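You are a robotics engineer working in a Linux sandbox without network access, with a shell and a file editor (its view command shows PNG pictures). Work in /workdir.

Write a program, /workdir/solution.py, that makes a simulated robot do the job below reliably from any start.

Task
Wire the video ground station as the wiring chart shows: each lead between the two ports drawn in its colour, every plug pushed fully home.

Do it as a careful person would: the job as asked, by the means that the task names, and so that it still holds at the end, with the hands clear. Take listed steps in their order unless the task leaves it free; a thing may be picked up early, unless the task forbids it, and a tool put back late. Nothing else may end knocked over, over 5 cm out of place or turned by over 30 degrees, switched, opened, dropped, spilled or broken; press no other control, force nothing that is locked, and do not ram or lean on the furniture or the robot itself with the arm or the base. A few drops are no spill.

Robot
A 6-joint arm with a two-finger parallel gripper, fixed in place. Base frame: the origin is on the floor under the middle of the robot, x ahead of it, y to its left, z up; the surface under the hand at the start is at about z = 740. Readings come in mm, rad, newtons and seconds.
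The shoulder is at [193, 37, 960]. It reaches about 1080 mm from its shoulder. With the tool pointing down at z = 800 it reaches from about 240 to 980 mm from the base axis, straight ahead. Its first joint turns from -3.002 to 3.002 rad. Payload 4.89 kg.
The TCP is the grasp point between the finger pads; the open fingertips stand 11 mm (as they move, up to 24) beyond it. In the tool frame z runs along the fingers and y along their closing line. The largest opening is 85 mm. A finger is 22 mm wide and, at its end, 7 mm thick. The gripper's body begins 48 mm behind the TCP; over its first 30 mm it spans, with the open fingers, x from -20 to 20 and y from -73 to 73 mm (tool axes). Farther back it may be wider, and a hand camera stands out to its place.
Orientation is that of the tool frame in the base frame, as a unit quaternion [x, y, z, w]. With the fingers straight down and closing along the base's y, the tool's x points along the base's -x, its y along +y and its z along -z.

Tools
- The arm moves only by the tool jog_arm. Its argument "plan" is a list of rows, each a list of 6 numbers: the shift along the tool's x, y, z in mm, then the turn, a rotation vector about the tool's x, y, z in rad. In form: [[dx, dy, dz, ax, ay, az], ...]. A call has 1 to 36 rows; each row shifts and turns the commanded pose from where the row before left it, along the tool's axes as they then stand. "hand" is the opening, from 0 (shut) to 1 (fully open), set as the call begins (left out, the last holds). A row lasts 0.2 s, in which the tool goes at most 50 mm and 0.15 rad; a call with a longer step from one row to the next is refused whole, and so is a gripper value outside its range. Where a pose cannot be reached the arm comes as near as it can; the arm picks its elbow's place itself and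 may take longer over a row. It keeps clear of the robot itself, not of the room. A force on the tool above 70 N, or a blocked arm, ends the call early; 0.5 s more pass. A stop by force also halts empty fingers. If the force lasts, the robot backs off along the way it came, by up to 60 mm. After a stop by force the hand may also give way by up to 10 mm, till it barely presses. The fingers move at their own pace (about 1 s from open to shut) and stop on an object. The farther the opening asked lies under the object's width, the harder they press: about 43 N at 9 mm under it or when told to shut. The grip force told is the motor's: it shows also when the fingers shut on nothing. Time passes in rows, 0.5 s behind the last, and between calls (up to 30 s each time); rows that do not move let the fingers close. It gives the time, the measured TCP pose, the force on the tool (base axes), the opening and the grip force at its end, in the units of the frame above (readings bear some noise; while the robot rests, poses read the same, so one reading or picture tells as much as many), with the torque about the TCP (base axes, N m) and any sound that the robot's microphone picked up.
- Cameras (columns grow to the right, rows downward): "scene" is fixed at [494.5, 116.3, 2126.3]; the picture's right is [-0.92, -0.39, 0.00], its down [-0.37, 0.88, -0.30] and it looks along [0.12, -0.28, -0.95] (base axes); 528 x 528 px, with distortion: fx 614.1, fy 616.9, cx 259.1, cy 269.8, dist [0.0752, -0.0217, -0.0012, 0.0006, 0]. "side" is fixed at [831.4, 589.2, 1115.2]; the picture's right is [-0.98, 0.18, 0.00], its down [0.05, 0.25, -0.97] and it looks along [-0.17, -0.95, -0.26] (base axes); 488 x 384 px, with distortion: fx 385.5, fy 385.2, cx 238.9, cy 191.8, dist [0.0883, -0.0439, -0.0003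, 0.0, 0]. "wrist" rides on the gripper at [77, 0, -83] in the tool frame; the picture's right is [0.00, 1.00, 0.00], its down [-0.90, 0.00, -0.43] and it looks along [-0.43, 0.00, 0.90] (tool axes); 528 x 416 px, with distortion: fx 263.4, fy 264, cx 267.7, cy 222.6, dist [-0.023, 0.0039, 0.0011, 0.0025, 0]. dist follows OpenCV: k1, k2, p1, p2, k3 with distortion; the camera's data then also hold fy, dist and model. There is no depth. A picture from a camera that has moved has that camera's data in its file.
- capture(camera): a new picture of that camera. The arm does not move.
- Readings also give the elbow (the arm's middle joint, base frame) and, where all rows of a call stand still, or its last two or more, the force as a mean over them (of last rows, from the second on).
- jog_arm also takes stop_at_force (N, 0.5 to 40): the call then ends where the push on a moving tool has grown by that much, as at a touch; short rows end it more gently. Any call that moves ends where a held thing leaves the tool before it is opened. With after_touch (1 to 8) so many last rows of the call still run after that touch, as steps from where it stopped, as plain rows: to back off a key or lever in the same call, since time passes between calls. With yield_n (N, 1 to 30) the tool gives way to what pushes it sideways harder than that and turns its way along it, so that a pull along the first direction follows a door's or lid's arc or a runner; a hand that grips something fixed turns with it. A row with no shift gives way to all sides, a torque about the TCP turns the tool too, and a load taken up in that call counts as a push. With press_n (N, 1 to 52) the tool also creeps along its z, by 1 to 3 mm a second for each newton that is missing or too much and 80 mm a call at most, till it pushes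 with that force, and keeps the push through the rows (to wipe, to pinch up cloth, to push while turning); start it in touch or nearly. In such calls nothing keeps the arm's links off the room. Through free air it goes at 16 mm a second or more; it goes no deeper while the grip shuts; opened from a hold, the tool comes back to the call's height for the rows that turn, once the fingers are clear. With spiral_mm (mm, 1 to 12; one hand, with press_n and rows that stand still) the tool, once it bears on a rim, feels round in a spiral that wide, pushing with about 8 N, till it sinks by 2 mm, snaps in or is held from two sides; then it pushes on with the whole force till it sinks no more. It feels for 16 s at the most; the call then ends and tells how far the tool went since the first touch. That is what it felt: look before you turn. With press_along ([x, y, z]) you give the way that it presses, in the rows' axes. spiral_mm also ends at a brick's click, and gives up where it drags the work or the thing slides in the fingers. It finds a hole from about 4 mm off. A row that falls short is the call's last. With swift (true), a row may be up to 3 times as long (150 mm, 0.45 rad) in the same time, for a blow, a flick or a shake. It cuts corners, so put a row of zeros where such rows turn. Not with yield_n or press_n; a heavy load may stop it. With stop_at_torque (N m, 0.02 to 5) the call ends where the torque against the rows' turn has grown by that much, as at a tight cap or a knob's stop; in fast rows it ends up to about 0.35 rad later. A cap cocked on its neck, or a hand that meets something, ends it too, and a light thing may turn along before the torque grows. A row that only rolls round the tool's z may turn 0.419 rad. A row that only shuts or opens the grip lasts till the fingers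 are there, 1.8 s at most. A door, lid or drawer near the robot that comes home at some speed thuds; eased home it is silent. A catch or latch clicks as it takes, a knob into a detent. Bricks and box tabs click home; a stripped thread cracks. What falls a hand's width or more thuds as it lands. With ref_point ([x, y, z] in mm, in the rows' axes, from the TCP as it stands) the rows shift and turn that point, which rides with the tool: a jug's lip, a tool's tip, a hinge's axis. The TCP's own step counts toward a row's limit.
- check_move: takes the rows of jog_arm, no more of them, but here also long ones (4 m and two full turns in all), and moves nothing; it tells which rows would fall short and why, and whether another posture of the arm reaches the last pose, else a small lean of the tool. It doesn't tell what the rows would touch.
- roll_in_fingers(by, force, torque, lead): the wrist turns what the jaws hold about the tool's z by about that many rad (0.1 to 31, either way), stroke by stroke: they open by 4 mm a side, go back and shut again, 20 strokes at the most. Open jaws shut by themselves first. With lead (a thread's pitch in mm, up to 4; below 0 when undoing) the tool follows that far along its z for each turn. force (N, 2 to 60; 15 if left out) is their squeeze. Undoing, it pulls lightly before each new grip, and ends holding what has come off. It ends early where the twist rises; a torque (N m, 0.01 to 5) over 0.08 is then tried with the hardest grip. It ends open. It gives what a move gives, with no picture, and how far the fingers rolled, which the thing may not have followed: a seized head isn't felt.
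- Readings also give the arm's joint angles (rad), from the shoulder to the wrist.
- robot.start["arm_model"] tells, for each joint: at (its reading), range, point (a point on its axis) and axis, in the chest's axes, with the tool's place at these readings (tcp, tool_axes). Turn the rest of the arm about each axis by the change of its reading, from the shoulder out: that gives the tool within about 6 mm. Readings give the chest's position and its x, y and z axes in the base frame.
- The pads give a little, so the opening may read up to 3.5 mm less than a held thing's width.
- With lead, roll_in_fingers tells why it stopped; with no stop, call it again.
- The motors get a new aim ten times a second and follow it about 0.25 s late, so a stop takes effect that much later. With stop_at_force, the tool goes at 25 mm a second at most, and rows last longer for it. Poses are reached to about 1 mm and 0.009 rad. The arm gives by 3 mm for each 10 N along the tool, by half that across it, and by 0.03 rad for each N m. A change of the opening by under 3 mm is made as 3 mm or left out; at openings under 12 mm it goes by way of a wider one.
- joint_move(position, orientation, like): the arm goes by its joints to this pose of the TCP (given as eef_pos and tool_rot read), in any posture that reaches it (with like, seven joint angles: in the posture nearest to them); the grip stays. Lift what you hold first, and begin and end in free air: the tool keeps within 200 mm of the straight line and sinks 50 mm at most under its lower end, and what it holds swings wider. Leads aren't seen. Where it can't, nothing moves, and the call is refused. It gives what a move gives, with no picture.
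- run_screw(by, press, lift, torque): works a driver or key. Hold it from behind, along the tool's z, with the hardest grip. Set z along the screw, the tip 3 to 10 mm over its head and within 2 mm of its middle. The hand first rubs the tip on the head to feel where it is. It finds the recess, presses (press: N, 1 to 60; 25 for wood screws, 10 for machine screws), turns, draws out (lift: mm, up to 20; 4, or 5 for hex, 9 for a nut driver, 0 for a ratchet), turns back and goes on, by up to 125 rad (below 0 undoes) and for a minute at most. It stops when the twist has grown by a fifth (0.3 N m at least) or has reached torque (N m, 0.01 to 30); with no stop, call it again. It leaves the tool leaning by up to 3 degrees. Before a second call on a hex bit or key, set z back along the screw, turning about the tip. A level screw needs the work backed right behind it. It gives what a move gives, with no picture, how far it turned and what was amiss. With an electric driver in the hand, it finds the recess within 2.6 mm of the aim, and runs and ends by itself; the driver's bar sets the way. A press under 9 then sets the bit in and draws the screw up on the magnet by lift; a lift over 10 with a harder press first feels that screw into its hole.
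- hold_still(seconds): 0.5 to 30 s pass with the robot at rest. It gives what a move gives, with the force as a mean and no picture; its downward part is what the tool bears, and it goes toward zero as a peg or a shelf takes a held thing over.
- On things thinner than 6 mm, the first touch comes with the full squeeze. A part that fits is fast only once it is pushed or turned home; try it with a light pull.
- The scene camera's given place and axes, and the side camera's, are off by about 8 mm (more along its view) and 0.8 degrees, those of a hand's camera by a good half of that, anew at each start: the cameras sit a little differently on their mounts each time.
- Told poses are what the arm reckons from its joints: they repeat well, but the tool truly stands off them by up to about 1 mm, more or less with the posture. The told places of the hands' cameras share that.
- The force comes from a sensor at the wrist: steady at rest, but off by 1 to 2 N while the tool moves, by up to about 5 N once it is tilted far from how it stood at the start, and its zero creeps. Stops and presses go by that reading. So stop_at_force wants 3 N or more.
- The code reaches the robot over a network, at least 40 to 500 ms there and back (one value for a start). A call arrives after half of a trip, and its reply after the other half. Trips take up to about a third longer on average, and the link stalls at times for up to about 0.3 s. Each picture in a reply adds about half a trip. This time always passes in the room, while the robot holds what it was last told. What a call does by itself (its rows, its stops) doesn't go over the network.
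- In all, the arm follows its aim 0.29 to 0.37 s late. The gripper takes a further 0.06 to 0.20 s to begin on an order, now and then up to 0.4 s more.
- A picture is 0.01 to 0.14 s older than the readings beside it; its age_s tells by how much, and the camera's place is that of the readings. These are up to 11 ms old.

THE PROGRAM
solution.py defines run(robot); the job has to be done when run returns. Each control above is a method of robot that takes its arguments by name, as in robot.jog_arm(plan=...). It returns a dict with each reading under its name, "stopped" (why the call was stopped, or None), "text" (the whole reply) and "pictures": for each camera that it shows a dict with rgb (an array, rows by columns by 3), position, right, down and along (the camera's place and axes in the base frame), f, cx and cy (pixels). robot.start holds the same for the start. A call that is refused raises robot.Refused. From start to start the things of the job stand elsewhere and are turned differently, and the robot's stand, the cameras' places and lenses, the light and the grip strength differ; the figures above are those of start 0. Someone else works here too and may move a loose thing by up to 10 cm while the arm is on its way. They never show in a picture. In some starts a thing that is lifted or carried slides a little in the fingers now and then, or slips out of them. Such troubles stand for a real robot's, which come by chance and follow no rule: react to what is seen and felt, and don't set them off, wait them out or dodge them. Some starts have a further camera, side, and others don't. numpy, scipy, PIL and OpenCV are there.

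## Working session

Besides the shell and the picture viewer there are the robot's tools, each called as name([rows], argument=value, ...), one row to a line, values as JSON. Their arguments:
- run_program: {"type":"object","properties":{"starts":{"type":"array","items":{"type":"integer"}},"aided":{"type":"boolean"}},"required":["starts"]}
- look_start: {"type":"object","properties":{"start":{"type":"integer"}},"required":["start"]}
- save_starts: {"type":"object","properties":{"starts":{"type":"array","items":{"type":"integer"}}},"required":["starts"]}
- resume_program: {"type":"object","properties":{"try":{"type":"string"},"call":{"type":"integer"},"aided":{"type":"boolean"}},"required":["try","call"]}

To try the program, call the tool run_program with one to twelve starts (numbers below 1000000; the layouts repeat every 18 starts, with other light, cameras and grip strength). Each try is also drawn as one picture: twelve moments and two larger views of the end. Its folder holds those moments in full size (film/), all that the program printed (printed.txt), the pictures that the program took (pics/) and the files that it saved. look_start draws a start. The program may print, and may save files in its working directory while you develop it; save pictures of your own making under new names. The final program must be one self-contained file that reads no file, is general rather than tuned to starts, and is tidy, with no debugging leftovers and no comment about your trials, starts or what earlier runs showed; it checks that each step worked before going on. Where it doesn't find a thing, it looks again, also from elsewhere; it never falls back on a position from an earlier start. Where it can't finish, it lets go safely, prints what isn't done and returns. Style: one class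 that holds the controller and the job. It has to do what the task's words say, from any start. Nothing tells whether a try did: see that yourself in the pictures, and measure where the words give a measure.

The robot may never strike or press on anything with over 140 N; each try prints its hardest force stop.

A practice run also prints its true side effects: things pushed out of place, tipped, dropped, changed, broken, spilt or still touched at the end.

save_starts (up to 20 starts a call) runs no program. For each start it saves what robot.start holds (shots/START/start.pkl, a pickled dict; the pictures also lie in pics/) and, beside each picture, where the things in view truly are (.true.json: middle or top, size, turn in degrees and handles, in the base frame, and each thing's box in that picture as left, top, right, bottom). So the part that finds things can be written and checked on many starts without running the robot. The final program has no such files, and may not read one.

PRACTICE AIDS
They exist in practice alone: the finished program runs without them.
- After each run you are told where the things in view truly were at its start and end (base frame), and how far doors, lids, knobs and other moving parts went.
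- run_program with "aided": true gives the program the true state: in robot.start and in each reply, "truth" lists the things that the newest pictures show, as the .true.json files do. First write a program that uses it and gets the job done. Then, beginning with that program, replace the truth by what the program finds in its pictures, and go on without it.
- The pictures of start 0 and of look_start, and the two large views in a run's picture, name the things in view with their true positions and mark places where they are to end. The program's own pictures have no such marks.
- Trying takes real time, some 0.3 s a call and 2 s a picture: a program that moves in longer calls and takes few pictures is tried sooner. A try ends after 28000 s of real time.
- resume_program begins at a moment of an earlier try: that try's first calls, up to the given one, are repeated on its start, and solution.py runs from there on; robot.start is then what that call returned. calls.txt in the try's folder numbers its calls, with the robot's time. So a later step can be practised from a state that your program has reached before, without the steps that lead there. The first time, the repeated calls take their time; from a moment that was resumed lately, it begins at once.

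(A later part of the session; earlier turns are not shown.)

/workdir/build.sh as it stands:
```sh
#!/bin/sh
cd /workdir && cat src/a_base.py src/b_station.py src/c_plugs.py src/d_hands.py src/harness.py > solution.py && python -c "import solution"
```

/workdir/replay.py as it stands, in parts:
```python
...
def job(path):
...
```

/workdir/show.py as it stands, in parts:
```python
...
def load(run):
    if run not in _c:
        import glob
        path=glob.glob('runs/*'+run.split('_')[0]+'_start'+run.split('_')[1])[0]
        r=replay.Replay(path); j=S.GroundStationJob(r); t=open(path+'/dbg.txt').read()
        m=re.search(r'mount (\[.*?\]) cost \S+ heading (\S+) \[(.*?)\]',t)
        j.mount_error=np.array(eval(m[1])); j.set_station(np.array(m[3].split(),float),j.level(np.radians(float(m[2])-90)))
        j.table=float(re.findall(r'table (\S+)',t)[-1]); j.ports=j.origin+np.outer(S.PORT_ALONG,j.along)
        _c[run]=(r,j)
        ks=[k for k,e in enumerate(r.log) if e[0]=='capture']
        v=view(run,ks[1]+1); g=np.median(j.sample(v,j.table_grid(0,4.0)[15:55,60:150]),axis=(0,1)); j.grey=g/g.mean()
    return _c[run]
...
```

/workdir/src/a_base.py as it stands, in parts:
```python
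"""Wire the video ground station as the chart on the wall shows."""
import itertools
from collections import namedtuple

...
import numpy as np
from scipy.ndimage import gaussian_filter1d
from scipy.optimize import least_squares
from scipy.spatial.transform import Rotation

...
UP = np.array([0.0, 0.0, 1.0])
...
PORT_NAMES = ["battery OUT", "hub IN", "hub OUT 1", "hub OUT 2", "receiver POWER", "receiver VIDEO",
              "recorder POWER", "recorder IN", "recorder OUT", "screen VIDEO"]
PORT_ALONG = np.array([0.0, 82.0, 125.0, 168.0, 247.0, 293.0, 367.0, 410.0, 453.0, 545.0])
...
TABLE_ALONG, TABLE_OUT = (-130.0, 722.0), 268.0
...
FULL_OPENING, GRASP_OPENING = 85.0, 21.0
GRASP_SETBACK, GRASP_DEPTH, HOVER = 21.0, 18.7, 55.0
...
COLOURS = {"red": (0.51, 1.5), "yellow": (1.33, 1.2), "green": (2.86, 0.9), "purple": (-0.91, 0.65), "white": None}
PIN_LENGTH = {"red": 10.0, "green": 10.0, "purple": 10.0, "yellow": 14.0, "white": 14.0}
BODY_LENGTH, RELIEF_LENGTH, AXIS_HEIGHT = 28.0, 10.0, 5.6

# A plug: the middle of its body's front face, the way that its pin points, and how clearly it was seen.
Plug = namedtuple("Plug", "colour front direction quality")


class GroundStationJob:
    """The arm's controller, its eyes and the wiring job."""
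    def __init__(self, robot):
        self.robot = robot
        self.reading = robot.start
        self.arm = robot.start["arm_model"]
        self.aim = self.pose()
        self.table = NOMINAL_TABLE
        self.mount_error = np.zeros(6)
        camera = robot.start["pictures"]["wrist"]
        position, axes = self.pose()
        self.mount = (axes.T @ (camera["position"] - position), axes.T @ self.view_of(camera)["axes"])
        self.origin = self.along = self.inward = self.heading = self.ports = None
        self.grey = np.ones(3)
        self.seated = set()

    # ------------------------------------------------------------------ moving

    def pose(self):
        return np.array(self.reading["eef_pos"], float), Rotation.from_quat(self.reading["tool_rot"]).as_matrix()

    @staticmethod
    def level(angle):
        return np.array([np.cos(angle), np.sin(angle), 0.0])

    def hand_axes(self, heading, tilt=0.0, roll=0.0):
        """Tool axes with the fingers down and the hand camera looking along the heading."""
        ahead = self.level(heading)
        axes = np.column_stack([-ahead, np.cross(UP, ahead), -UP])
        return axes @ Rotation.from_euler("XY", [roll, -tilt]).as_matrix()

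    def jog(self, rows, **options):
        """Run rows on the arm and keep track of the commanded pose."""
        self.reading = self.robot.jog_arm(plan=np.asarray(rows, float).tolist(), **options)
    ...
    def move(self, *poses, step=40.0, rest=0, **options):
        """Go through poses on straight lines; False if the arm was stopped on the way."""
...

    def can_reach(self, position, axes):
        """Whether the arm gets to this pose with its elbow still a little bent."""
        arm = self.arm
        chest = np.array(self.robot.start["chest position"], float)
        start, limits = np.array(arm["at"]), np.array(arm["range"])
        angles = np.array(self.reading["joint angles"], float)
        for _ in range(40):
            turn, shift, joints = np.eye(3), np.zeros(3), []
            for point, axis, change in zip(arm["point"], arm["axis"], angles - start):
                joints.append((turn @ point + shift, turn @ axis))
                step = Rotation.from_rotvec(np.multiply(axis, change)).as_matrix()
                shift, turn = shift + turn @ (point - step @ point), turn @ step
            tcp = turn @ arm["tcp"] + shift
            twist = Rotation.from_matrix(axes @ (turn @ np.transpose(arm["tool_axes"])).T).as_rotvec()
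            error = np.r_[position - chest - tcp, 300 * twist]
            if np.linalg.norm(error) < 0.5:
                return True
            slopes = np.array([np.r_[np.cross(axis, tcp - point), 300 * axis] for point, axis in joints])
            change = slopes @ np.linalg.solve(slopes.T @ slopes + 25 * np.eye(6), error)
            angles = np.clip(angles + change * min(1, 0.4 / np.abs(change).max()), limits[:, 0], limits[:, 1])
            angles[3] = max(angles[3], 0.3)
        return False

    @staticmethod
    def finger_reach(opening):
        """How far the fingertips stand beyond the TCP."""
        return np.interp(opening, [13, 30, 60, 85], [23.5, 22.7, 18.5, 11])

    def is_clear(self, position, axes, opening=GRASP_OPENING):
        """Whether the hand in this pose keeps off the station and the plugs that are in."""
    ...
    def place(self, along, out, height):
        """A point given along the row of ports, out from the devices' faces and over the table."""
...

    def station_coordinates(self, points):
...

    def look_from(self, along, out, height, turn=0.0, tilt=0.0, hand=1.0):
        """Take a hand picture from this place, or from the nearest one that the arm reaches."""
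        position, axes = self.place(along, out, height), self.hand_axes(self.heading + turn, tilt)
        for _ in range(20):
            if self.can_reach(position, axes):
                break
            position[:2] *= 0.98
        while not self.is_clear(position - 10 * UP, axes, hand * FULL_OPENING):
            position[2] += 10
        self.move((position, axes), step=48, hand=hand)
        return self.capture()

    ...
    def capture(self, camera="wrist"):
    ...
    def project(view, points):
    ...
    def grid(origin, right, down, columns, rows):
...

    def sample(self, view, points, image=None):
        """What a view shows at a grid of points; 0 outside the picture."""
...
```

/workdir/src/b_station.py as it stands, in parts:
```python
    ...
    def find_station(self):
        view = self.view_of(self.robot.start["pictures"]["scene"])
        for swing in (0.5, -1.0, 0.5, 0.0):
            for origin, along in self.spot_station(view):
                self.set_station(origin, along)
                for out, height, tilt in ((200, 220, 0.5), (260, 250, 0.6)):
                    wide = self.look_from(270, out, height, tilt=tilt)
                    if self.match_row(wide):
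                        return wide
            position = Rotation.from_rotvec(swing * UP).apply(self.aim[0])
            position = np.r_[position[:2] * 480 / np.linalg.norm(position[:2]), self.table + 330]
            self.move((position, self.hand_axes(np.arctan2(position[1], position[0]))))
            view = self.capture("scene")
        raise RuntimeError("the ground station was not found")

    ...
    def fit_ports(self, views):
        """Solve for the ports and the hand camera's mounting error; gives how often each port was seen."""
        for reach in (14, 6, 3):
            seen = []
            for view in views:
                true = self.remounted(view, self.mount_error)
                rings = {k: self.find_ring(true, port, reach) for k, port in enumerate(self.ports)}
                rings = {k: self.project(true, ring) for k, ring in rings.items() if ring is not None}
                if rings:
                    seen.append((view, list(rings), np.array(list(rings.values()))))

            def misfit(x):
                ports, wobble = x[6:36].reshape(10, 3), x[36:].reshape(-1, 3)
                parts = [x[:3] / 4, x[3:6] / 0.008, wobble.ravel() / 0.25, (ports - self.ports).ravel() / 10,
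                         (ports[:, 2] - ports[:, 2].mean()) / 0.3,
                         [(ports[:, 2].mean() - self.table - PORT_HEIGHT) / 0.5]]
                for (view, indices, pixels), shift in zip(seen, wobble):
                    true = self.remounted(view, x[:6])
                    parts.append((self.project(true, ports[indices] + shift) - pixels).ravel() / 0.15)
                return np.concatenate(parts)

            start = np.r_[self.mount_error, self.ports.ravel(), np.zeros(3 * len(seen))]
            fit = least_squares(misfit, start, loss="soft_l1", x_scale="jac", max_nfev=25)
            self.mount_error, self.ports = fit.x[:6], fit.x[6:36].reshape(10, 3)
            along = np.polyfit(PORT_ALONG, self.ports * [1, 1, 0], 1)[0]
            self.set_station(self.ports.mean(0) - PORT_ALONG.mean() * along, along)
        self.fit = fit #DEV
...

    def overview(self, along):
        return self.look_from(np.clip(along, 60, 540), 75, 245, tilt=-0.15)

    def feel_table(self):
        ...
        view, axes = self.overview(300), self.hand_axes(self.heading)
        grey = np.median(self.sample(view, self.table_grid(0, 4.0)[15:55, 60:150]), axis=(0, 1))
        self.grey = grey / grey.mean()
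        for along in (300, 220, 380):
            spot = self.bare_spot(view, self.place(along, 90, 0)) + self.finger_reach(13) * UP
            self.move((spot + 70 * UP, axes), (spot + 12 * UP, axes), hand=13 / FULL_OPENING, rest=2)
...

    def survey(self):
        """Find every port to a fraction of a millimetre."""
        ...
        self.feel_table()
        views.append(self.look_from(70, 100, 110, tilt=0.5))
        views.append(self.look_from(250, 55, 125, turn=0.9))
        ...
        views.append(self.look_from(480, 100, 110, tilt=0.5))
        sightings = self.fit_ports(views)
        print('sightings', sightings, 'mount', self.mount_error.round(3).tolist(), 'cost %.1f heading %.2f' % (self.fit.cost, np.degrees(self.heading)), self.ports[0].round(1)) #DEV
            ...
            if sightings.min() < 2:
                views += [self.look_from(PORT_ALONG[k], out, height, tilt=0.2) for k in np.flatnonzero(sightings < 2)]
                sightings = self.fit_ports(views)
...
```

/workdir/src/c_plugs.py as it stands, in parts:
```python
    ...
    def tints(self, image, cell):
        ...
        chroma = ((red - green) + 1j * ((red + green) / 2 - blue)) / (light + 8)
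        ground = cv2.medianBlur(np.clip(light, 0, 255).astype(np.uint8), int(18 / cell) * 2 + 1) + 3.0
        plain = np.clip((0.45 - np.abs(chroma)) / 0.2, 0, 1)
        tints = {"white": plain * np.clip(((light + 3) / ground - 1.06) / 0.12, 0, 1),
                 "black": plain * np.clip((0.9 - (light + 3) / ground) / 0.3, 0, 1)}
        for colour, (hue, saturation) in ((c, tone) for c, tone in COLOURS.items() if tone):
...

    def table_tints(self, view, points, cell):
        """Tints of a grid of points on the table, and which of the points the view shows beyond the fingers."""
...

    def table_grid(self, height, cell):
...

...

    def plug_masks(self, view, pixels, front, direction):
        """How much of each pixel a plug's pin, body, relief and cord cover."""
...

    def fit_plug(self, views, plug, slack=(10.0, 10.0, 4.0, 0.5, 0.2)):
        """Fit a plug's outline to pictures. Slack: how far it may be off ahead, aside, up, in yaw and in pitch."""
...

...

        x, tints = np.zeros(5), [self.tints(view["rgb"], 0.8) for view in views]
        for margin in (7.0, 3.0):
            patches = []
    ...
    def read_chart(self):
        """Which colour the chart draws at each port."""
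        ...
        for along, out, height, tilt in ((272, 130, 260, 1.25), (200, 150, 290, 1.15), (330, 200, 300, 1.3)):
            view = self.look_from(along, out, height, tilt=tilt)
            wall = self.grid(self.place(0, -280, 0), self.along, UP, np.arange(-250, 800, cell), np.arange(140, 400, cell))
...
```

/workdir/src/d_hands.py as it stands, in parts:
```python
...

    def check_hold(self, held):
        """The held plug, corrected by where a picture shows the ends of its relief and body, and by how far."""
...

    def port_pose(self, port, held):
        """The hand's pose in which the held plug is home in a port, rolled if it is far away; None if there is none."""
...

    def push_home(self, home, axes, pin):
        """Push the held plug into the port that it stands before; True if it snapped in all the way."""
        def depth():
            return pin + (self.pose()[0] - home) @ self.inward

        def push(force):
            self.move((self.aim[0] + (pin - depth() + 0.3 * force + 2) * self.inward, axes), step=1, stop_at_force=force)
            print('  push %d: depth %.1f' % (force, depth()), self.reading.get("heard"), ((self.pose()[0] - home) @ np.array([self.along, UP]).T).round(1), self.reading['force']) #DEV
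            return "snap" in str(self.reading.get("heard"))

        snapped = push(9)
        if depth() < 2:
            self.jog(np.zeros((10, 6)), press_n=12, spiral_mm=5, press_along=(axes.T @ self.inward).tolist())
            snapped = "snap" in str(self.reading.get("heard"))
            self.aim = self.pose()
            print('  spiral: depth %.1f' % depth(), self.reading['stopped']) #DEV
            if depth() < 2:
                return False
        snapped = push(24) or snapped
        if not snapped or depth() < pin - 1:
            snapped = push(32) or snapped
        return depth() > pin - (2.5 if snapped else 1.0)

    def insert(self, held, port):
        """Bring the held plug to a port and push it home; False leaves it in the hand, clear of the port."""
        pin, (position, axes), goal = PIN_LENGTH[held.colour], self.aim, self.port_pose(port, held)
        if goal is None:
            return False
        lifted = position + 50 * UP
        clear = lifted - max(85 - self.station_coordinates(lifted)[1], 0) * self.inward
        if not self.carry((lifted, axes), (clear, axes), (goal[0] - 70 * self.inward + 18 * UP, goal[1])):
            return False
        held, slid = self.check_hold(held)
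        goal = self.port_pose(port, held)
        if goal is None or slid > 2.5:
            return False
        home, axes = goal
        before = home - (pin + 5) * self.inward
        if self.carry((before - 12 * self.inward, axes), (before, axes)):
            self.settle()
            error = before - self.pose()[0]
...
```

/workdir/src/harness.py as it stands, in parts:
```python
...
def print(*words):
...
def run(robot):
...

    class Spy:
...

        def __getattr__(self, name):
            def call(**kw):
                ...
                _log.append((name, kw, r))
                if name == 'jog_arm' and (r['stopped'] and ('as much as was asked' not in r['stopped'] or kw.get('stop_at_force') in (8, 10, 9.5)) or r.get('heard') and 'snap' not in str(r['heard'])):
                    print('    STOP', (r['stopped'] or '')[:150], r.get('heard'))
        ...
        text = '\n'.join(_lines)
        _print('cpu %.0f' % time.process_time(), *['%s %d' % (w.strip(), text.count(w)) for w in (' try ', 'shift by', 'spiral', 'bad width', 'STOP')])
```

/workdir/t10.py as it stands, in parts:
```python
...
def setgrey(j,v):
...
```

View /workdir/v/a.png

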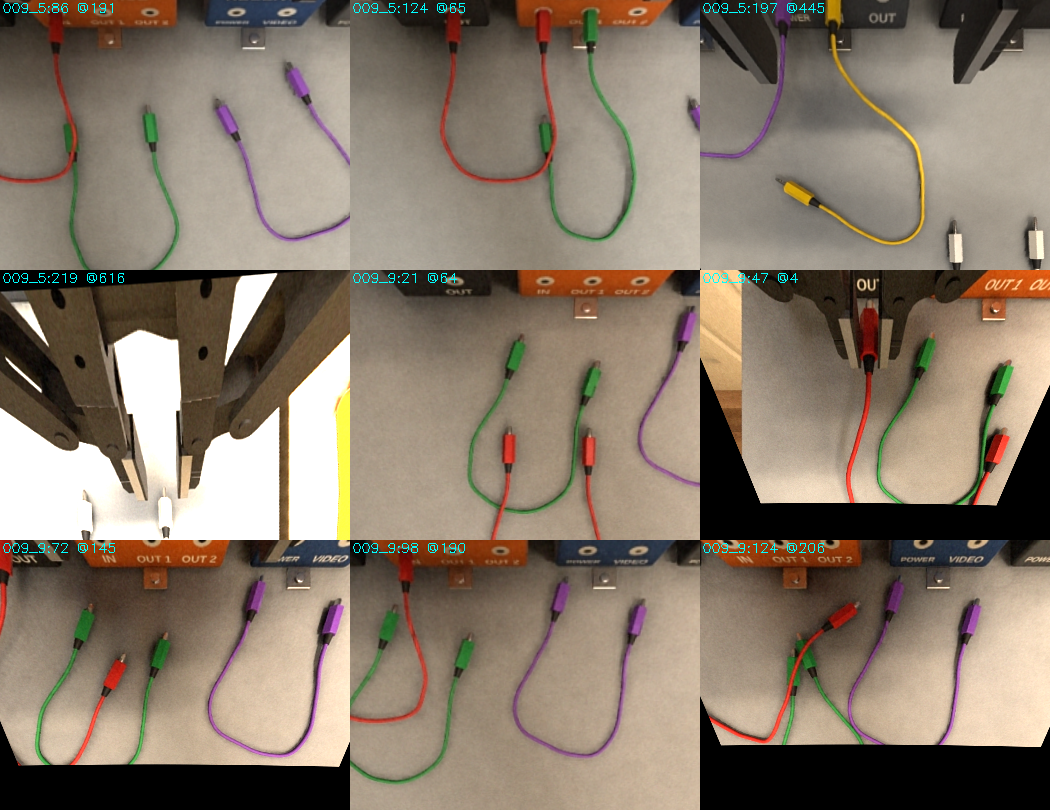

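```bash
cd /workdir && python - <<'E'
s=open('src/c_plugs.py').read()
s=s.replace('''        ground = cv2.medianBlur(np.clip(light, 0, 255).astype(np.uint8), int(18 / cell) * 2 + 1) + 3.0
''','''        ground = cv2.morphologyEx(light, cv2.MORPH_CLOSE, np.ones((int(8 / cell) * 2 + 1,) * 2))
        ground = cv2.medianBlur(np.clip(ground, 0, 255).astype(np.uint8), int(20 / cell) * 2 + 1) + 3.5
''')
s=s.replace("/ ground - 1.06) / 0.12","/ ground - 1.05) / 0.1").replace("(0.9 - (light + 3) / ground) / 0.3","(0.87 - (light + 3) / ground) / 0.3")
a=s.index('    def table_tints'); b=s.index('    def plug_masks')
s=s[:a]+'''    def map_table(self, views, cell=1.5):
        """The tints on the table, each place from the nearest view that shows it past the fingers and seated plugs."""
        points = self.grid(self.place(0, 0, AXIS_HEIGHT), self.along, -self.inward,
                           np.arange(*TABLE_ALONG, cell), np.arange(0, TABLE_OUT, cell))
        nearest = np.full(points.shape[:2], np.inf)
        tints = {name: np.zeros(points.shape[:2], np.float32) for name in (*COLOURS, "black")}
        for view in views:
            position, axes = view["tool"]
            visible = np.ones(view["rgb"].shape[:2], np.uint8)
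            visible[int(self.project(view, position + axes @ [13, 0, self.finger_reach(view["opening"]) + 1])[1]):] = 0
            for port in self.seated:
                box = np.array(list(itertools.product((-8, 8), (-BODY_LENGTH - 2, 0), (-7, 7))))
                box = self.project(view, self.ports[port] + box @ [self.along, self.inward, UP])
                cv2.fillConvexPoly(visible, cv2.convexHull(box.round().astype(np.int32)), 0)
            shown = self.sample(view, points, visible) > 0.99
            filled = distance_transform_edt(~shown, return_distances=False, return_indices=True)
            distance = np.where(shown, np.linalg.norm(points - view["position"], axis=-1), np.inf)
            for name, tint in self.tints(self.sample(view, points)[tuple(filled)], cell).items():
                tints[name] = np.where(distance < nearest, tint, tints[name])
            nearest = np.minimum(nearest, distance)
        return TableMap(points, cell, tints, {colour: points[tints[colour] > 0.55] for colour in COLOURS})

    def spot_plugs(self, table, colour):
        """Loose plugs of one colour, the clearest first: a bar of that colour with a black relief and a cord behind."""
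        left, top, width, height = cv2.boundingRect((cv2.blur(table.tints[colour], (5, 5)) > 0.5).astype(np.uint8))
        window = np.s_[max(top - 30, 0):top + height + 30, max(left - 30, 0):left + width + 30]
        across, down = np.meshgrid(*[np.arange(-22, 23) * table.cell] * 2)
        angles, scores = np.arange(0, 2 * np.pi, np.pi / 18), []
        for angle in angles:
            ahead, aside = across * np.cos(angle) + down * np.sin(angle), down * np.cos(angle) - across * np.sin(angle)

            def patch(start, end, inner, outer):
                inside = (ahead >= start) & (ahead <= end) & (np.abs(aside) >= inner) & (np.abs(aside) <= outer)
                return inside / inside.sum()

            def share(name, kernel):
                return cv2.filter2D(table.tints[name][window], -1, kernel, borderType=cv2.BORDER_CONSTANT)

            body = share(colour, patch(-13, 13, 0, 5) - patch(-13, 13, 9, 12.5) - 0.3 * patch(16, 31, 0, 4))
            tail = share("black", patch(-23, -16, 0, 2)) + np.minimum(share(colour, patch(-31, -26, 0, 2.5)), 0.6)
            scores.append(body * (0.35 + 0.4 * tail))
        points, best, turn, plugs = table.points[window], np.max(scores, 0), np.argmax(scores, 0), []
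        while best.max() > 0.25 and len(plugs) < 2:
            at = np.unravel_index(best.argmax(), best.shape)
            direction = np.cos(angles[turn[at]]) * self.along - np.sin(angles[turn[at]]) * self.inward
            plugs.append(Plug(colour, points[at] + BODY_LENGTH / 2 * direction, direction, best[at]))
            offsets = points - points[at]
            best[(np.abs(offsets @ direction) < 30) & (np.abs(offsets @ np.cross(UP, direction)) < 11)] = 0
        return plugs

    def trace_cord(self, table, plug):
        """Points of a plug's cord from the relief on, 6 mm apart, each with the cord's direction towards the plug."""
        tint = cv2.GaussianBlur(table.tints[plug.colour], (0, 0), 0.8)
        at, way, cord = plug.front - (BODY_LENGTH + RELIEF_LENGTH) * plug.direction, self.bearing(-plug.direction), []
        for _ in range(14):
            turns = np.linspace(-0.6, 0.6, 25)
            ahead = at + np.array([self.level(way + turn) for turn in turns])[:, None] * np.arange(3, 11, 2)[:, None]
            along, out, _ = self.station_coordinates(ahead)
            cells = np.stack([along - TABLE_ALONG[0], out], -1).astype(np.float32) / table.cell
            shares = cv2.remap(tint, cells, None, cv2.INTER_LINEAR).mean(1)
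            if shares.max() < 0.15:
                break
            way += turns[(shares + 0.1 * np.cos(turns)).argmax()]
            at = at + 6 * self.level(way)
            cord.append((np.r_[at[:2], self.table + 2], -self.level(way)))
        return cord

'''+s[b:]
s=s.replace('''        x, tints = np.zeros(5), [self.tints(view["rgb"], 0.8) for view in views]
''','''        for view in views:
            if "tints" not in view:
                view["tints"] = self.tints(view["rgb"], 0.8)
        x, tints = np.zeros(5), [view["tints"] for view in views]
''')
open('src/c_plugs.py','w').write(s)

s=open('src/a_base.py').read()
s=s.replace("import itertools\n","import functools\nimport itertools\n").replace("import gaussian_filter1d","import distance_transform_edt, gaussian_filter1d").replace("from scipy.spatial.transform","from scipy.spatial import cKDTree\nfrom scipy.spatial.transform")
s=s.replace('''direction quality")
''','''direction quality")
# A grid of points on the table, its spacing, their tints, and the points that each lead covers.
TableMap = namedtuple("TableMap", "points cell tints leads")
''')
s=s.replace("BODY_LENGTH, RELIEF_LENGTH, AXIS_HEIGHT = 28.0, 10.0, 5.6","BODY_LENGTH, RELIEF_LENGTH, AXIS_HEIGHT, CORD_LENGTH = 28.0, 10.0, 5.6, 290.0")
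s=s.replace('''    def hand_axes(''','''    @staticmethod
    def bearing(vector):
        return np.arctan2(vector[1], vector[0])

    def hand_axes(''')
s=s.replace('''    def can_reach(self''','''    def straighten(self, goal, keep):
        """Make up for the arm's standing off its aim, except in the direction `keep`."""
        error = goal - self.pose()[0]
        error -= (error @ keep) * keep
        if np.linalg.norm(error) > 0.4:
            self.move((self.aim[0] + 0.8 * error, self.aim[1]))

    def travel(self, position, axes, opening):
        """Take the empty hand to a pose, rising first and sinking last, high enough to clear the station."""
        start, start_axes = self.aim
        turn = Rotation.from_matrix(start_axes.T @ axes).as_rotvec()
        top, widest = max(start[2], position[2]), max(opening, self.reading["width"])
        while not all(self.is_clear(np.r_[(start + share * (position - start))[:2], top - 8],
                                    start_axes @ Rotation.from_rotvec(share * turn).as_matrix(), widest)
                      for share in np.linspace(0, 1, 12)):
            top += 15
        poses = [(np.r_[start[:2], top], start_axes), (np.r_[position[:2], top], axes), (position, axes)]
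        if min(start[2], position[2]) > self.table + 180:
            poses = poses[-1:]
        if not self.move(*poses, step=45, hand=opening / FULL_OPENING):
            raise RuntimeError("the arm was stopped on its way: " + self.reading["stopped"])

    def can_reach(self''')
s=s.replace("tilt=0.0, hand=1.0):","tilt=0.0, opening=GRASP_OPENING):").replace("hand * FULL_OPENING):","opening):").replace("self.move((position, axes), step=48, hand=hand)","self.travel(position, axes, opening)")
s=s.replace("        self.seated = set()","        self.chart, self.seated, self.setbacks = None, set(), np.zeros(len(PORT_NAMES))")
open('src/a_base.py','w').write(s)

s=open('src/b_station.py').read()
s=s.replace("wide = self.look_from(270, out, height, tilt=tilt)","wide = self.look_from(270, out, height, tilt=tilt, opening=FULL_OPENING)")
a=s.index("        views.append(self.look_from(70,"); b=s.index("        sightings = self.fit_ports(views)")
s=s[:a]+'''        for pose in ((70, 100, 110, 0, 0.5), (250, 55, 125, 0.9, 0), (270, 70, 100, 0, 0.3), (290, 55, 125, -0.9, 0),
                     (480, 100, 110, 0, 0.5)):
            views.append(self.look_from(*pose, FULL_OPENING))
'''+s[b:]
s=s.replace("views += [self.look_from(PORT_ALONG[k], out, height, tilt=0.2) for k in np.flatnonzero(sightings < 2)]","views += [self.look_from(along, out, height, 0, 0.2, FULL_OPENING) for along in PORT_ALONG[sightings < 2]]")
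s=s.replace("return self.look_from(np.clip(along, 60, 540), 75, 245, tilt=-0.15)","return self.look_from(along, 50, 255, tilt=-0.15)")
s=s.replace("self.table_grid(0, 4.0)[15:55, 60:150]","self.grid(self.place(110, 60, 0), self.along, -self.inward, np.arange(0, 360, 4), np.arange(0, 160, 4))")
s=s.replace("self.bare_spot(view, self.place(along, 90, 0))","self.bare_spot(self.map_table([view]), self.place(along, 90, 0))")
open('src/b_station.py','w').write(s)
s=open('src/c_plugs.py').read()
s=s.replace("view = self.look_from(along, out, height, tilt=tilt)","view = self.look_from(along, out, height, tilt=tilt, opening=FULL_OPENING)")
open('src/c_plugs.py','w').write(s)

s=open('src/d_hands.py').read()
a=s.index('    def check_hold'); b=s.index('    def port_pose'); check_hold=s[a:b]
a=s.index('    def port_pose'); b=s.index('    def push_home'); port_pose=s[a:b]
open('src/d_hands.py','w').write('''
    # ------------------------------------------------------------------ choosing what to take next, and where

    @staticmethod
    def room(point, direction, things, own=False):
        """The free space round fingers that come down astride a point; below 0 they come down on something."""
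        offsets = (things - point) * [1, 1, 0]
        ahead, aside = np.abs(offsets @ direction), np.abs(offsets @ np.cross(UP, direction))
        gaps = np.maximum(ahead - 12, aside - GRASP_OPENING / 2 - 7.5)[(aside > 10) | (not own)]
        return np.sort(np.r_[gaps, [99.0] * 4])[3]

    def room_on(self, table, colour, point, direction):
        return min(self.room(point, direction, things, other == colour) for other, things in table.leads.items())

    def bare_spot(self, table, near):
        """A bare place on the table near a point, with room for a plug and the fingers."""
        spots = self.grid(self.place(0, 0, 0), self.along, -self.inward,
                          np.arange(TABLE_ALONG[0] + 70, TABLE_ALONG[1] - 70, 8), np.arange(80, TABLE_OUT - 75, 8)).reshape(-1, 3)
        leads = cKDTree(np.vstack([*table.leads.values(), np.zeros(3)]))
        free = np.min([leads.query(spots + ahead * self.inward, 4)[0][:, -1] for ahead in (-20, 0, 20)], 0)
        spots = spots[np.argsort(np.linalg.norm(spots - near, axis=1) + 12 * np.maximum(40 - free, 0))]
        return next((spot for spot in spots[:80] if self.can_reach(spot + 90 * UP, self.hand_axes(self.heading))), spots[0])

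    def hold_pose(self, point, direction):
        """A pose with the fingertips astride a point of a lead, leaning if it is far away; None if there is none."""
        upright = self.hand_axes(self.bearing(direction))
        sideways = np.cross(point, UP) / np.hypot(*point[:2])
        tips = np.array([[x, y, self.finger_reach(GRASP_OPENING)] for x in (-11, 11) for y in (-17, 17)])
        for lean in (0.0, 0.06, 0.12, 0.18):
            axes = Rotation.from_rotvec(lean * sideways).as_matrix() @ upright
            position = point - GRASP_DEPTH * axes[:, 2]
            lowest = (position + tips @ axes.T)[:, 2].min()
            position = position - max(self.table + 0.5 - lowest, 0) * axes[:, 2]
            if self.is_clear(position, axes) and self.can_reach(position + (HOVER + 10) * UP, axes):
                return position, axes
        return None

'''+port_pose+'''    def ports_of(self, colour):
        return [port for port, drawn in enumerate(self.chart) if drawn == colour]

    def loose_plugs(self, table):
        """The loose plugs on the table, by the port that each is to go to."""
        loose = {}
        for colour in COLOURS:
            ports = [port for port in self.ports_of(colour) if port not in self.seated]
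            plugs = self.spot_plugs(table, colour)[:len(ports)] if ports else []
            if len(plugs) == 1:
                ports.sort(key=lambda port: np.linalg.norm(self.ports[port] - plugs[0].front))
            plugs.sort(key=lambda plug: (plug.front - BODY_LENGTH * plug.direction) @ self.along)
            loose.update(zip(ports, plugs))
        return loose

    @staticmethod
    def likely_cord(first, second):
        """About where a lead lies between two plugs, from the first plug's front to the second's."""
        share = np.linspace(0, 1, 150)[:, None]
        ends = [plug.front - (BODY_LENGTH + RELIEF_LENGTH) * plug.direction for plug in (first, second)]
        for bow in np.arange(10, 260, 10):
            cord = ((1 - share) ** 3 * ends[0] + 3 * share * (1 - share) ** 2 * (ends[0] - bow * first.direction)
                    + 3 * share ** 2 * (1 - share) * (ends[1] - bow * second.direction) + share ** 3 * ends[1])
            if np.linalg.norm(np.diff(cord, axis=0), axis=1).sum() > CORD_LENGTH:
                break
        return np.vstack([np.linspace(first.front, ends[0], 20), cord, np.linspace(ends[1], second.front, 20)])

    def next_port(self, table, loose):
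        """The port to begin with, in the order that leaves the fewest cords lying over plugs still to be taken."""
        @functools.lru_cache(None)
        def hindrance(port, colour, done):
            plug = loose[port]
            point, own = plug.front - GRASP_SETBACK * plug.direction, colour == plug.colour
            if not done:
                unfit = own and (plug.quality < 0.6 or self.hold_pose(point, plug.direction) is None)
                return np.clip((6 - self.room(point, plug.direction, table.leads[colour], own)) / 10, 0, 1) + 0.5 * unfit
            ends = [Plug(colour, self.ports[k], self.inward, 1) if k in done | self.seated else loose.get(k)
                    for k in sorted(self.ports_of(colour), key=lambda k: k != port)]
            if None in ends:
                return 0.0
            cord = self.likely_cord(*ends)[65 if own else 0:]
            return np.clip((22 - self.room(point, plug.direction, cord)) / 28, 0, 1)

        @functools.lru_cache(None)
        def best(done):
            return min(((sum(hindrance(port, colour, done & ports) for colour, ports in leads.items())
                         + 1e-4 * np.linalg.norm(loose[port].front - self.ports[port]) + 0.2 * self.setbacks[port] ** 2
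                         + 0.92 * best(done | {port})[0], port) for port in loose if port not in done), default=(0, None))

        leads = {colour: frozenset(self.ports_of(colour)) for colour in COLOURS}
        print('  plan cost %.2f' % best(frozenset())[0], {k: (*np.round(self.station_coordinates(p.front)[:2]).astype(int).tolist(), round(np.degrees(self.bearing(p.direction) - self.heading)), round(float(p.quality), 2)) for k, p in loose.items() if p.quality < 0.7}) #DEV
        return best(frozenset())[1]

    # ------------------------------------------------------------------ handling plugs

    def look_closely(self, plug):
        """Look at a plug from near by and to one side; gives the view, its map and the plug, or None if it is gone."""
        side = np.cross(UP, plug.direction)
        side *= np.sign(side @ (0.3 * self.along - self.inward))
        along, out, _ = self.station_coordinates(plug.front - 25 * plug.direction + 70 * side)
        view = self.look_from(along, out - 35, 130)
        table = self.map_table([view])
        near = [other for other in self.spot_plugs(table, plug.colour) if np.linalg.norm(other.front - plug.front) < 32]
        return view, table, min(near, key=lambda other: np.linalg.norm(other.front - plug.front), default=None)

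    def hover(self, position, axes):
        self.travel(position + HOVER * UP, axes, GRASP_OPENING)

    def grip(self, position, axes):
        """Go down to a pose until the fingertips touch, and shut them; False if they were held up high above it."""
        if self.move((position + 14 * UP, axes), step=15, stop_at_force=8):
            self.straighten(position, UP)
            self.move((self.aim[0] - 15.5 * UP, axes), step=1.5, stop_at_force=5)
        short = self.pose()[0][2] - position[2]
        print('  down: short %.1f' % short, self.reading['force'], (self.pose()[0] - position).round(1)) #DEV
        if short > 6:
            return False
        if short > 2:
            self.move((self.pose()[0] + 0.8 * UP, axes))
        self.jog(np.zeros((4, 6)), hand=0.0)
        return True

    def let_go(self):
        """Open the fingers a little and lift the hand straight up."""
        self.jog(np.zeros((3, 6)), hand=GRASP_OPENING / FULL_OPENING)
        position, axes = self.aim
        self.move((position + 25 * UP, axes), step=12, stop_at_force=10)
        self.move((np.r_[position[:2], max(self.table + 125, self.aim[0][2])], axes))

    def carry(self, *poses):
        """Move what the fingers hold; False if its cord caught or it was lost."""
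        return self.move(*poses, step=20, stop_at_force=6.5)

    def lift(self, height):
        """Raise what the fingers hold and draw it back from the devices."""
        position, axes = self.aim
        lifted = np.r_[position[:2], self.table + height]
        return self.carry((lifted, axes), (lifted - max(85 - self.station_coordinates(lifted)[1], 0) * self.inward, axes))

    def pick(self, view, plug):
        """Grip a plug by its body; gives it in the tool's frame, or None with the hand empty."""
        self.hover(*self.hold_pose(plug.front - GRASP_SETBACK * plug.direction, plug.direction))
        views = [view, self.capture()]
        seen = self.fit_plug(views, plug)
        heights = seen.front[2] - np.array([0, BODY_LENGTH]) * seen.direction[2] - self.table - AXIS_HEIGHT
        print('  seen', np.round(self.station_coordinates(seen.front), 1), 'yaw %.0f' % np.degrees(self.bearing(seen.direction) - self.heading), 'heights', heights.round(1), 'q %.2f' % seen.quality) #DEV
        if seen.quality < 0.4 or np.linalg.norm((seen.front - plug.front)[:2]) > 6:
            return None
        if heights.max() < 1.5:
            flat = Plug(plug.colour, np.r_[seen.front[:2], self.table + AXIS_HEIGHT], self.level(self.bearing(seen.direction)), 0)
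            seen = self.fit_plug(views, flat, (3, 3, 0.05, 0.1, 0.001))
        pose = self.hold_pose(seen.front - GRASP_SETBACK * seen.direction, seen.direction)
        if pose is None:
            return None
        if not self.grip(*pose) or not 9.5 < self.reading["width"] < 13.9:
            print('  bad width', self.reading["width"]) #DEV
            self.let_go()
            return None
        position, axes = self.pose()
        front, direction = axes.T @ (seen.front - position), axes.T @ seen.direction * [1, 0, 1]
        print('  width %.1f' % self.reading["width"], front.round(1), direction.round(3)) #DEV
        return Plug(plug.colour, front * [1, 0, 1], direction / np.linalg.norm(direction), seen.quality)

'''+check_hold+'''    def push_home(self, home, axes, pin):
        """Push the held plug into the port that it stands before; True if it snapped in all the way."""
        def gap():
            return (home - self.pose()[0]) @ self.inward

        def push(force):
            if self.move((self.aim[0] + (gap() + 0.3 * force + 3) * self.inward, axes), step=1, stop_at_force=force):
                self.aim = self.pose()[0], axes
            print('  push %d: gap %.1f' % (force, gap()), self.reading.get("heard"), ((self.pose()[0] - home) @ np.array([self.along, UP]).T).round(1), self.reading['force']) #DEV
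            return "snap" in str(self.reading.get("heard"))

        snapped = push(9)
        if gap() > 7.5:
            self.jog(np.zeros((10, 6)), press_n=12, spiral_mm=4, press_along=(axes.T @ self.inward).tolist())
            snapped = "snap" in str(self.reading.get("heard"))
            self.aim = self.pose()
            print('  spiral: gap %.1f' % gap(), self.reading['stopped']) #DEV
            if gap() > 7.0:
                return False
        snapped = push(24) or snapped
        if not snapped and gap() > 0:
            snapped = push(32)
        return snapped and gap() < 2.5

    def insert(self, held, port):
        """Bring the held plug to a port and push it home; False leaves it in the hand, clear of the port."""
        pin, goal = PIN_LENGTH[held.colour], self.port_pose(port, held)
        if not self.lift(75) or goal is None or (held.front - GRASP_SETBACK * held.direction)[2] > GRASP_DEPTH + 2.3:
            return False
        if not self.carry((goal[0] - 60 * self.inward + 18 * UP, goal[1])):
            return False
        held, slid = self.check_hold(held)
        goal = self.port_pose(port, held)
        if goal is None or slid > 2.5:
            return False
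        home, axes = goal
        before = home - (pin + 5) * self.inward
        if self.carry((before - 12 * self.inward, axes), (before, axes)):
            self.straighten(before, self.inward)
            if self.push_home(home, axes, pin):
                return True
        self.move((self.pose()[0] - (pin + 8) * self.inward, axes), step=5, stop_at_force=30)
        return False

    def put_down(self, spot, height, trail=0.0):
        """Lay what the fingers hold at a spot, pointing at the station, with `trail` mm of lead ahead of them."""
        upright = self.hand_axes(self.heading)
        top = max(75, trail + 45)
        if self.lift(top) and self.carry((spot + top * UP + trail / 4 * self.inward, upright)):
            self.carry((spot - trail / 2 * self.inward + (height + 10) * UP, upright))
        position, axes = self.aim
        self.move((np.r_[position[:2], self.table + height], axes), step=3, stop_at_force=5)
        self.let_go()

    def shift(self, table, plug, spot):
        """Move a plug that can't be taken well to a bare spot, by whatever part of its lead is free."""
        holds = [(plug.front - back * plug.direction, plug.direction, back) for back in (21, 15, 27, 33)]
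        holds += [(*place, 50 + 6 * k) for k, place in enumerate(self.trace_cord(table, plug)[1:])]
        costs = [max(2 - self.room_on(table, plug.colour, point, direction), 0) + 0.07 * back + self.dice.uniform(0, 1)
                 for point, direction, back in holds]
        for point, direction, back in (holds[k] for k in np.argsort(costs)):
            pose = self.hold_pose(point, direction)
            if pose:
                print('  shift by hold at', back, 'room %.1f' % self.room_on(table, plug.colour, point, direction), 'to', np.round(self.station_coordinates(spot))) #DEV
                self.hover(*pose)
                if self.grip(*pose) and self.reading["width"] < 13.9:
                    print('  width', self.reading["width"]) #DEV
                    self.put_down(spot, self.pose()[0][2] - self.table, back + 10 if back > 35 else 0)
                else:
                    print('  bad width', self.reading["width"]) #DEV
                    self.let_go()
                return

    def connect(self, table, plug, port):
        """Have one go at a loose plug; True if it is now in its port."""
        view, close, plug = self.look_closely(plug)
        if plug is None:
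            return False
        spot = self.bare_spot(table, self.place(PORT_ALONG[port], 110, 0))
        fitted = self.fit_plug([view], plug, (10, 10, 0.5, 0.5, 0.02))
        clear = fitted.quality > 0.5 and fitted.direction @ plug.direction > 0.95
        plug = fitted if clear else plug
        point = plug.front - GRASP_SETBACK * plug.direction
        print('  close: q %.2f room %.1f' % (fitted.quality, self.room_on(close, plug.colour, point, plug.direction))) #DEV
        if not clear or self.room_on(close, plug.colour, point, plug.direction) < -3 or not self.hold_pose(point, plug.direction):
            self.shift(table, plug, spot)
            return False
        held = self.pick(view, plug)
        if held is None:
            return False
        height = self.pose()[0][2] - self.table
        if not self.insert(held, port):
            self.put_down(spot, height)
            return False
        self.let_go()
        return True

    # ------------------------------------------------------------------ the job

    def gap_at(self, view, port):
        """How far the plug in a port stands off the device's face; infinite if the view shows no plug there."""
        plug = self.fit_plug([view], Plug(self.chart[port], self.ports[port], self.inward, 0), (6, 1, 0.2, 0.03, 0.01))
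        offset = self.ports[port] - plug.front
        self.gaps = getattr(self, 'gaps', []) + ['%d:%.1f/%.1f' % (port, offset @ self.inward, plug.quality)] #DEV
        return offset @ self.inward if plug.quality > 0.4 and abs(offset @ self.along) < 4 else np.inf

    def check_seated(self, views):
        """See that the plugs put in are still home and push back any that stands out; True if the hand touched one."""
        for port in sorted(self.seated):
            gap = self.gap_at(min(views, key=lambda view: np.linalg.norm(view["position"] - self.ports[port])), port)
            for aside in (0, 45, -45):
                if abs(gap) > 1.5:
                    gap = min(gap, self.gap_at(self.look_from(PORT_ALONG[port] + aside, 15, 135), port), key=abs)
            if gap > 1.5:
                print('  UNSEATED', port, gap) #DEV
                self.seated.remove(port)
                if gap < PIN_LENGTH[self.chart[port]]:
                    self.push_back(port, gap)
                return True
        return False

    def push_back(self, port, gap):
        """Grip a plug that sits loosely in its port and push it home."""
        colour = self.chart[port]
        home, axes = self.port_pose(port, Plug(colour, np.array([-GRASP_SETBACK, 0, GRASP_DEPTH - 2]), -np.eye(3)[0], 1))
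        self.hover(home - gap * self.inward, axes)
        if self.grip(home - gap * self.inward + 1.5 * UP, axes) and self.reading["width"] > 9.5:
            self.push_home(home, axes, PIN_LENGTH[colour])
        self.let_go()
        self.seated.add(port)

    def wire(self):
        for _ in range(26):
            views = [self.overview(along) for along in (480, 110)[::1 if self.station_coordinates(self.aim[0])[0] > 295 else -1]]
            if self.check_seated(views):
                continue
            print('  gaps', *getattr(self, 'gaps', [])); self.gaps = [] #DEV
            if len(self.seated) == len(PORT_NAMES):
                return
            table = self.map_table(views)
            loose = self.loose_plugs(table)
            if not loose:
                continue
            port = self.next_port(table, loose)
            p = loose[port]; print(p.colour, 'try', port, '%.0fs' % self.reading['clock'], np.round(self.station_coordinates(p.front)[:2]), round(np.degrees(self.bearing(p.direction) - self.heading)), 'q %.2f' % p.quality) #DEV
            if self.connect(table, loose[port], port):
                self.seated.add(port)
            else:
                self.setbacks[port] += 1

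    def run(self):
        self.survey()
        self.chart = self.read_chart()
        self.wire()
        print('!seated', len(self.seated), '%.0fs' % self.reading['clock']) #DEV


def run(robot):
    GroundStationJob(robot).run()
''')
s=open('src/a_base.py').read()
s=s.replace("        self.grey = np.ones(3)","        self.grey, self.dice = np.ones(3), np.random.default_rng(0)")
open('src/a_base.py','w').write(s)
s=open('src/harness.py').read()
s=s.replace("in (8, 10, 9.5)","in (8, 10, 6.5)").replace("'STOP')])","'STOP', 'UNSEATED')])")
open('src/harness.py','w').write(s)
s=open('show.py').read()
s=s.replace("j.table_grid(0,4.0)[15:55,60:150]","j.grid(j.place(110, 60, 0), j.along, -j.inward, np.arange(0, 360, 4), np.arange(0, 160, 4))")
open('show.py','w').write(s)
E
./build.sh; cat > t15.py <<'E'
import replay,numpy as np,time,solution as S
from t10 import setgrey
S.print=print
for s in (5,6,7,8,12,14,16,21):
    j,V=replay.job(f'runs/007_start{s}'); ks=sorted(V); setgrey(j,V[ks[6]])
    j.chart='red red green purple green yellow purple yellow white white'.split()
    t=time.time(); T=j.map_table([V[ks[6]],V[ks[7]]]); t1=time.time(); L=j.loose_plugs(T); t2=time.time(); p=j.next_port(T,L); t3=time.time()
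    print(s,len(L),p,[round(float(x.quality),2) for x in L.values()],np.round([t1-t,t2-t1,t3-t2],1),len(j.trace_cord(T,L[p])),np.round(j.station_coordinates(j.bare_spot(T,j.place(300,100,0)))))
E
python t15.py
```

```text
  plan cost 0.77 {0: (-80, 85, 0, 0.27), 1: (10, 45, 10, 0.28)}
5 10 6 [0.27, 0.28, 0.94, 0.96, 0.95, 0.97, 0.99, 0.96, 0.89, 0.73] [0.2 1.1 0.2] 14 [316. 152.   0.]
  plan cost 0.10 {}
6 10 2 [0.91, 0.87, 0.95, 0.95, 0.96, 0.95, 0.99, 0.99, 0.82, 0.81] [0.2 0.7 0.1] 14 [300.  96.   0.]
  plan cost 0.19 {9: (666, 130, -30, 0.7)}
7 10 2 [0.94, 0.93, 0.94, 0.95, 0.99, 0.99, 0.99, 0.99, 0.79, 0.7] [0.1 0.7 0.2] 14 [300. 160.   0.]
  plan cost 0.14 {}
8 10 0 [0.92, 0.9, 0.84, 0.82, 0.94, 0.95, 0.99, 0.98, 0.97, 0.97] [0.2 0.8 0.2] 14 [292.  96.   0.]
  plan cost 0.11 {}
12 10 6 [0.94, 0.93, 0.94, 0.92, 0.95, 0.99, 0.96, 0.95, 0.77, 0.75] [0.1 1.1 0.1] 14 [324. 120.   0.]
  plan cost 0.62 {}
14 10 7 [0.95, 0.96, 0.91, 0.89, 0.96, 0.97, 0.98, 0.99, 0.88, 0.78] [0.1 0.7 0.1] 14 [316.  80.   0.]
  plan cost 0.23 {}
16 10 2 [0.93, 0.91, 0.88, 0.87, 0.97, 0.96, 0.98, 0.98, 0.98, 0.99] [0.1 1.1 0.1] 14 [332. 160.   0.]
  plan cost 0.41 {}
21 10 4 [0.88, 0.91, 0.89, 0.87, 0.96, 0.92, 0.99, 0.99, 0.87, 0.79] [0.1 0.7 0.1] 14 [292.  88.   0.]
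```

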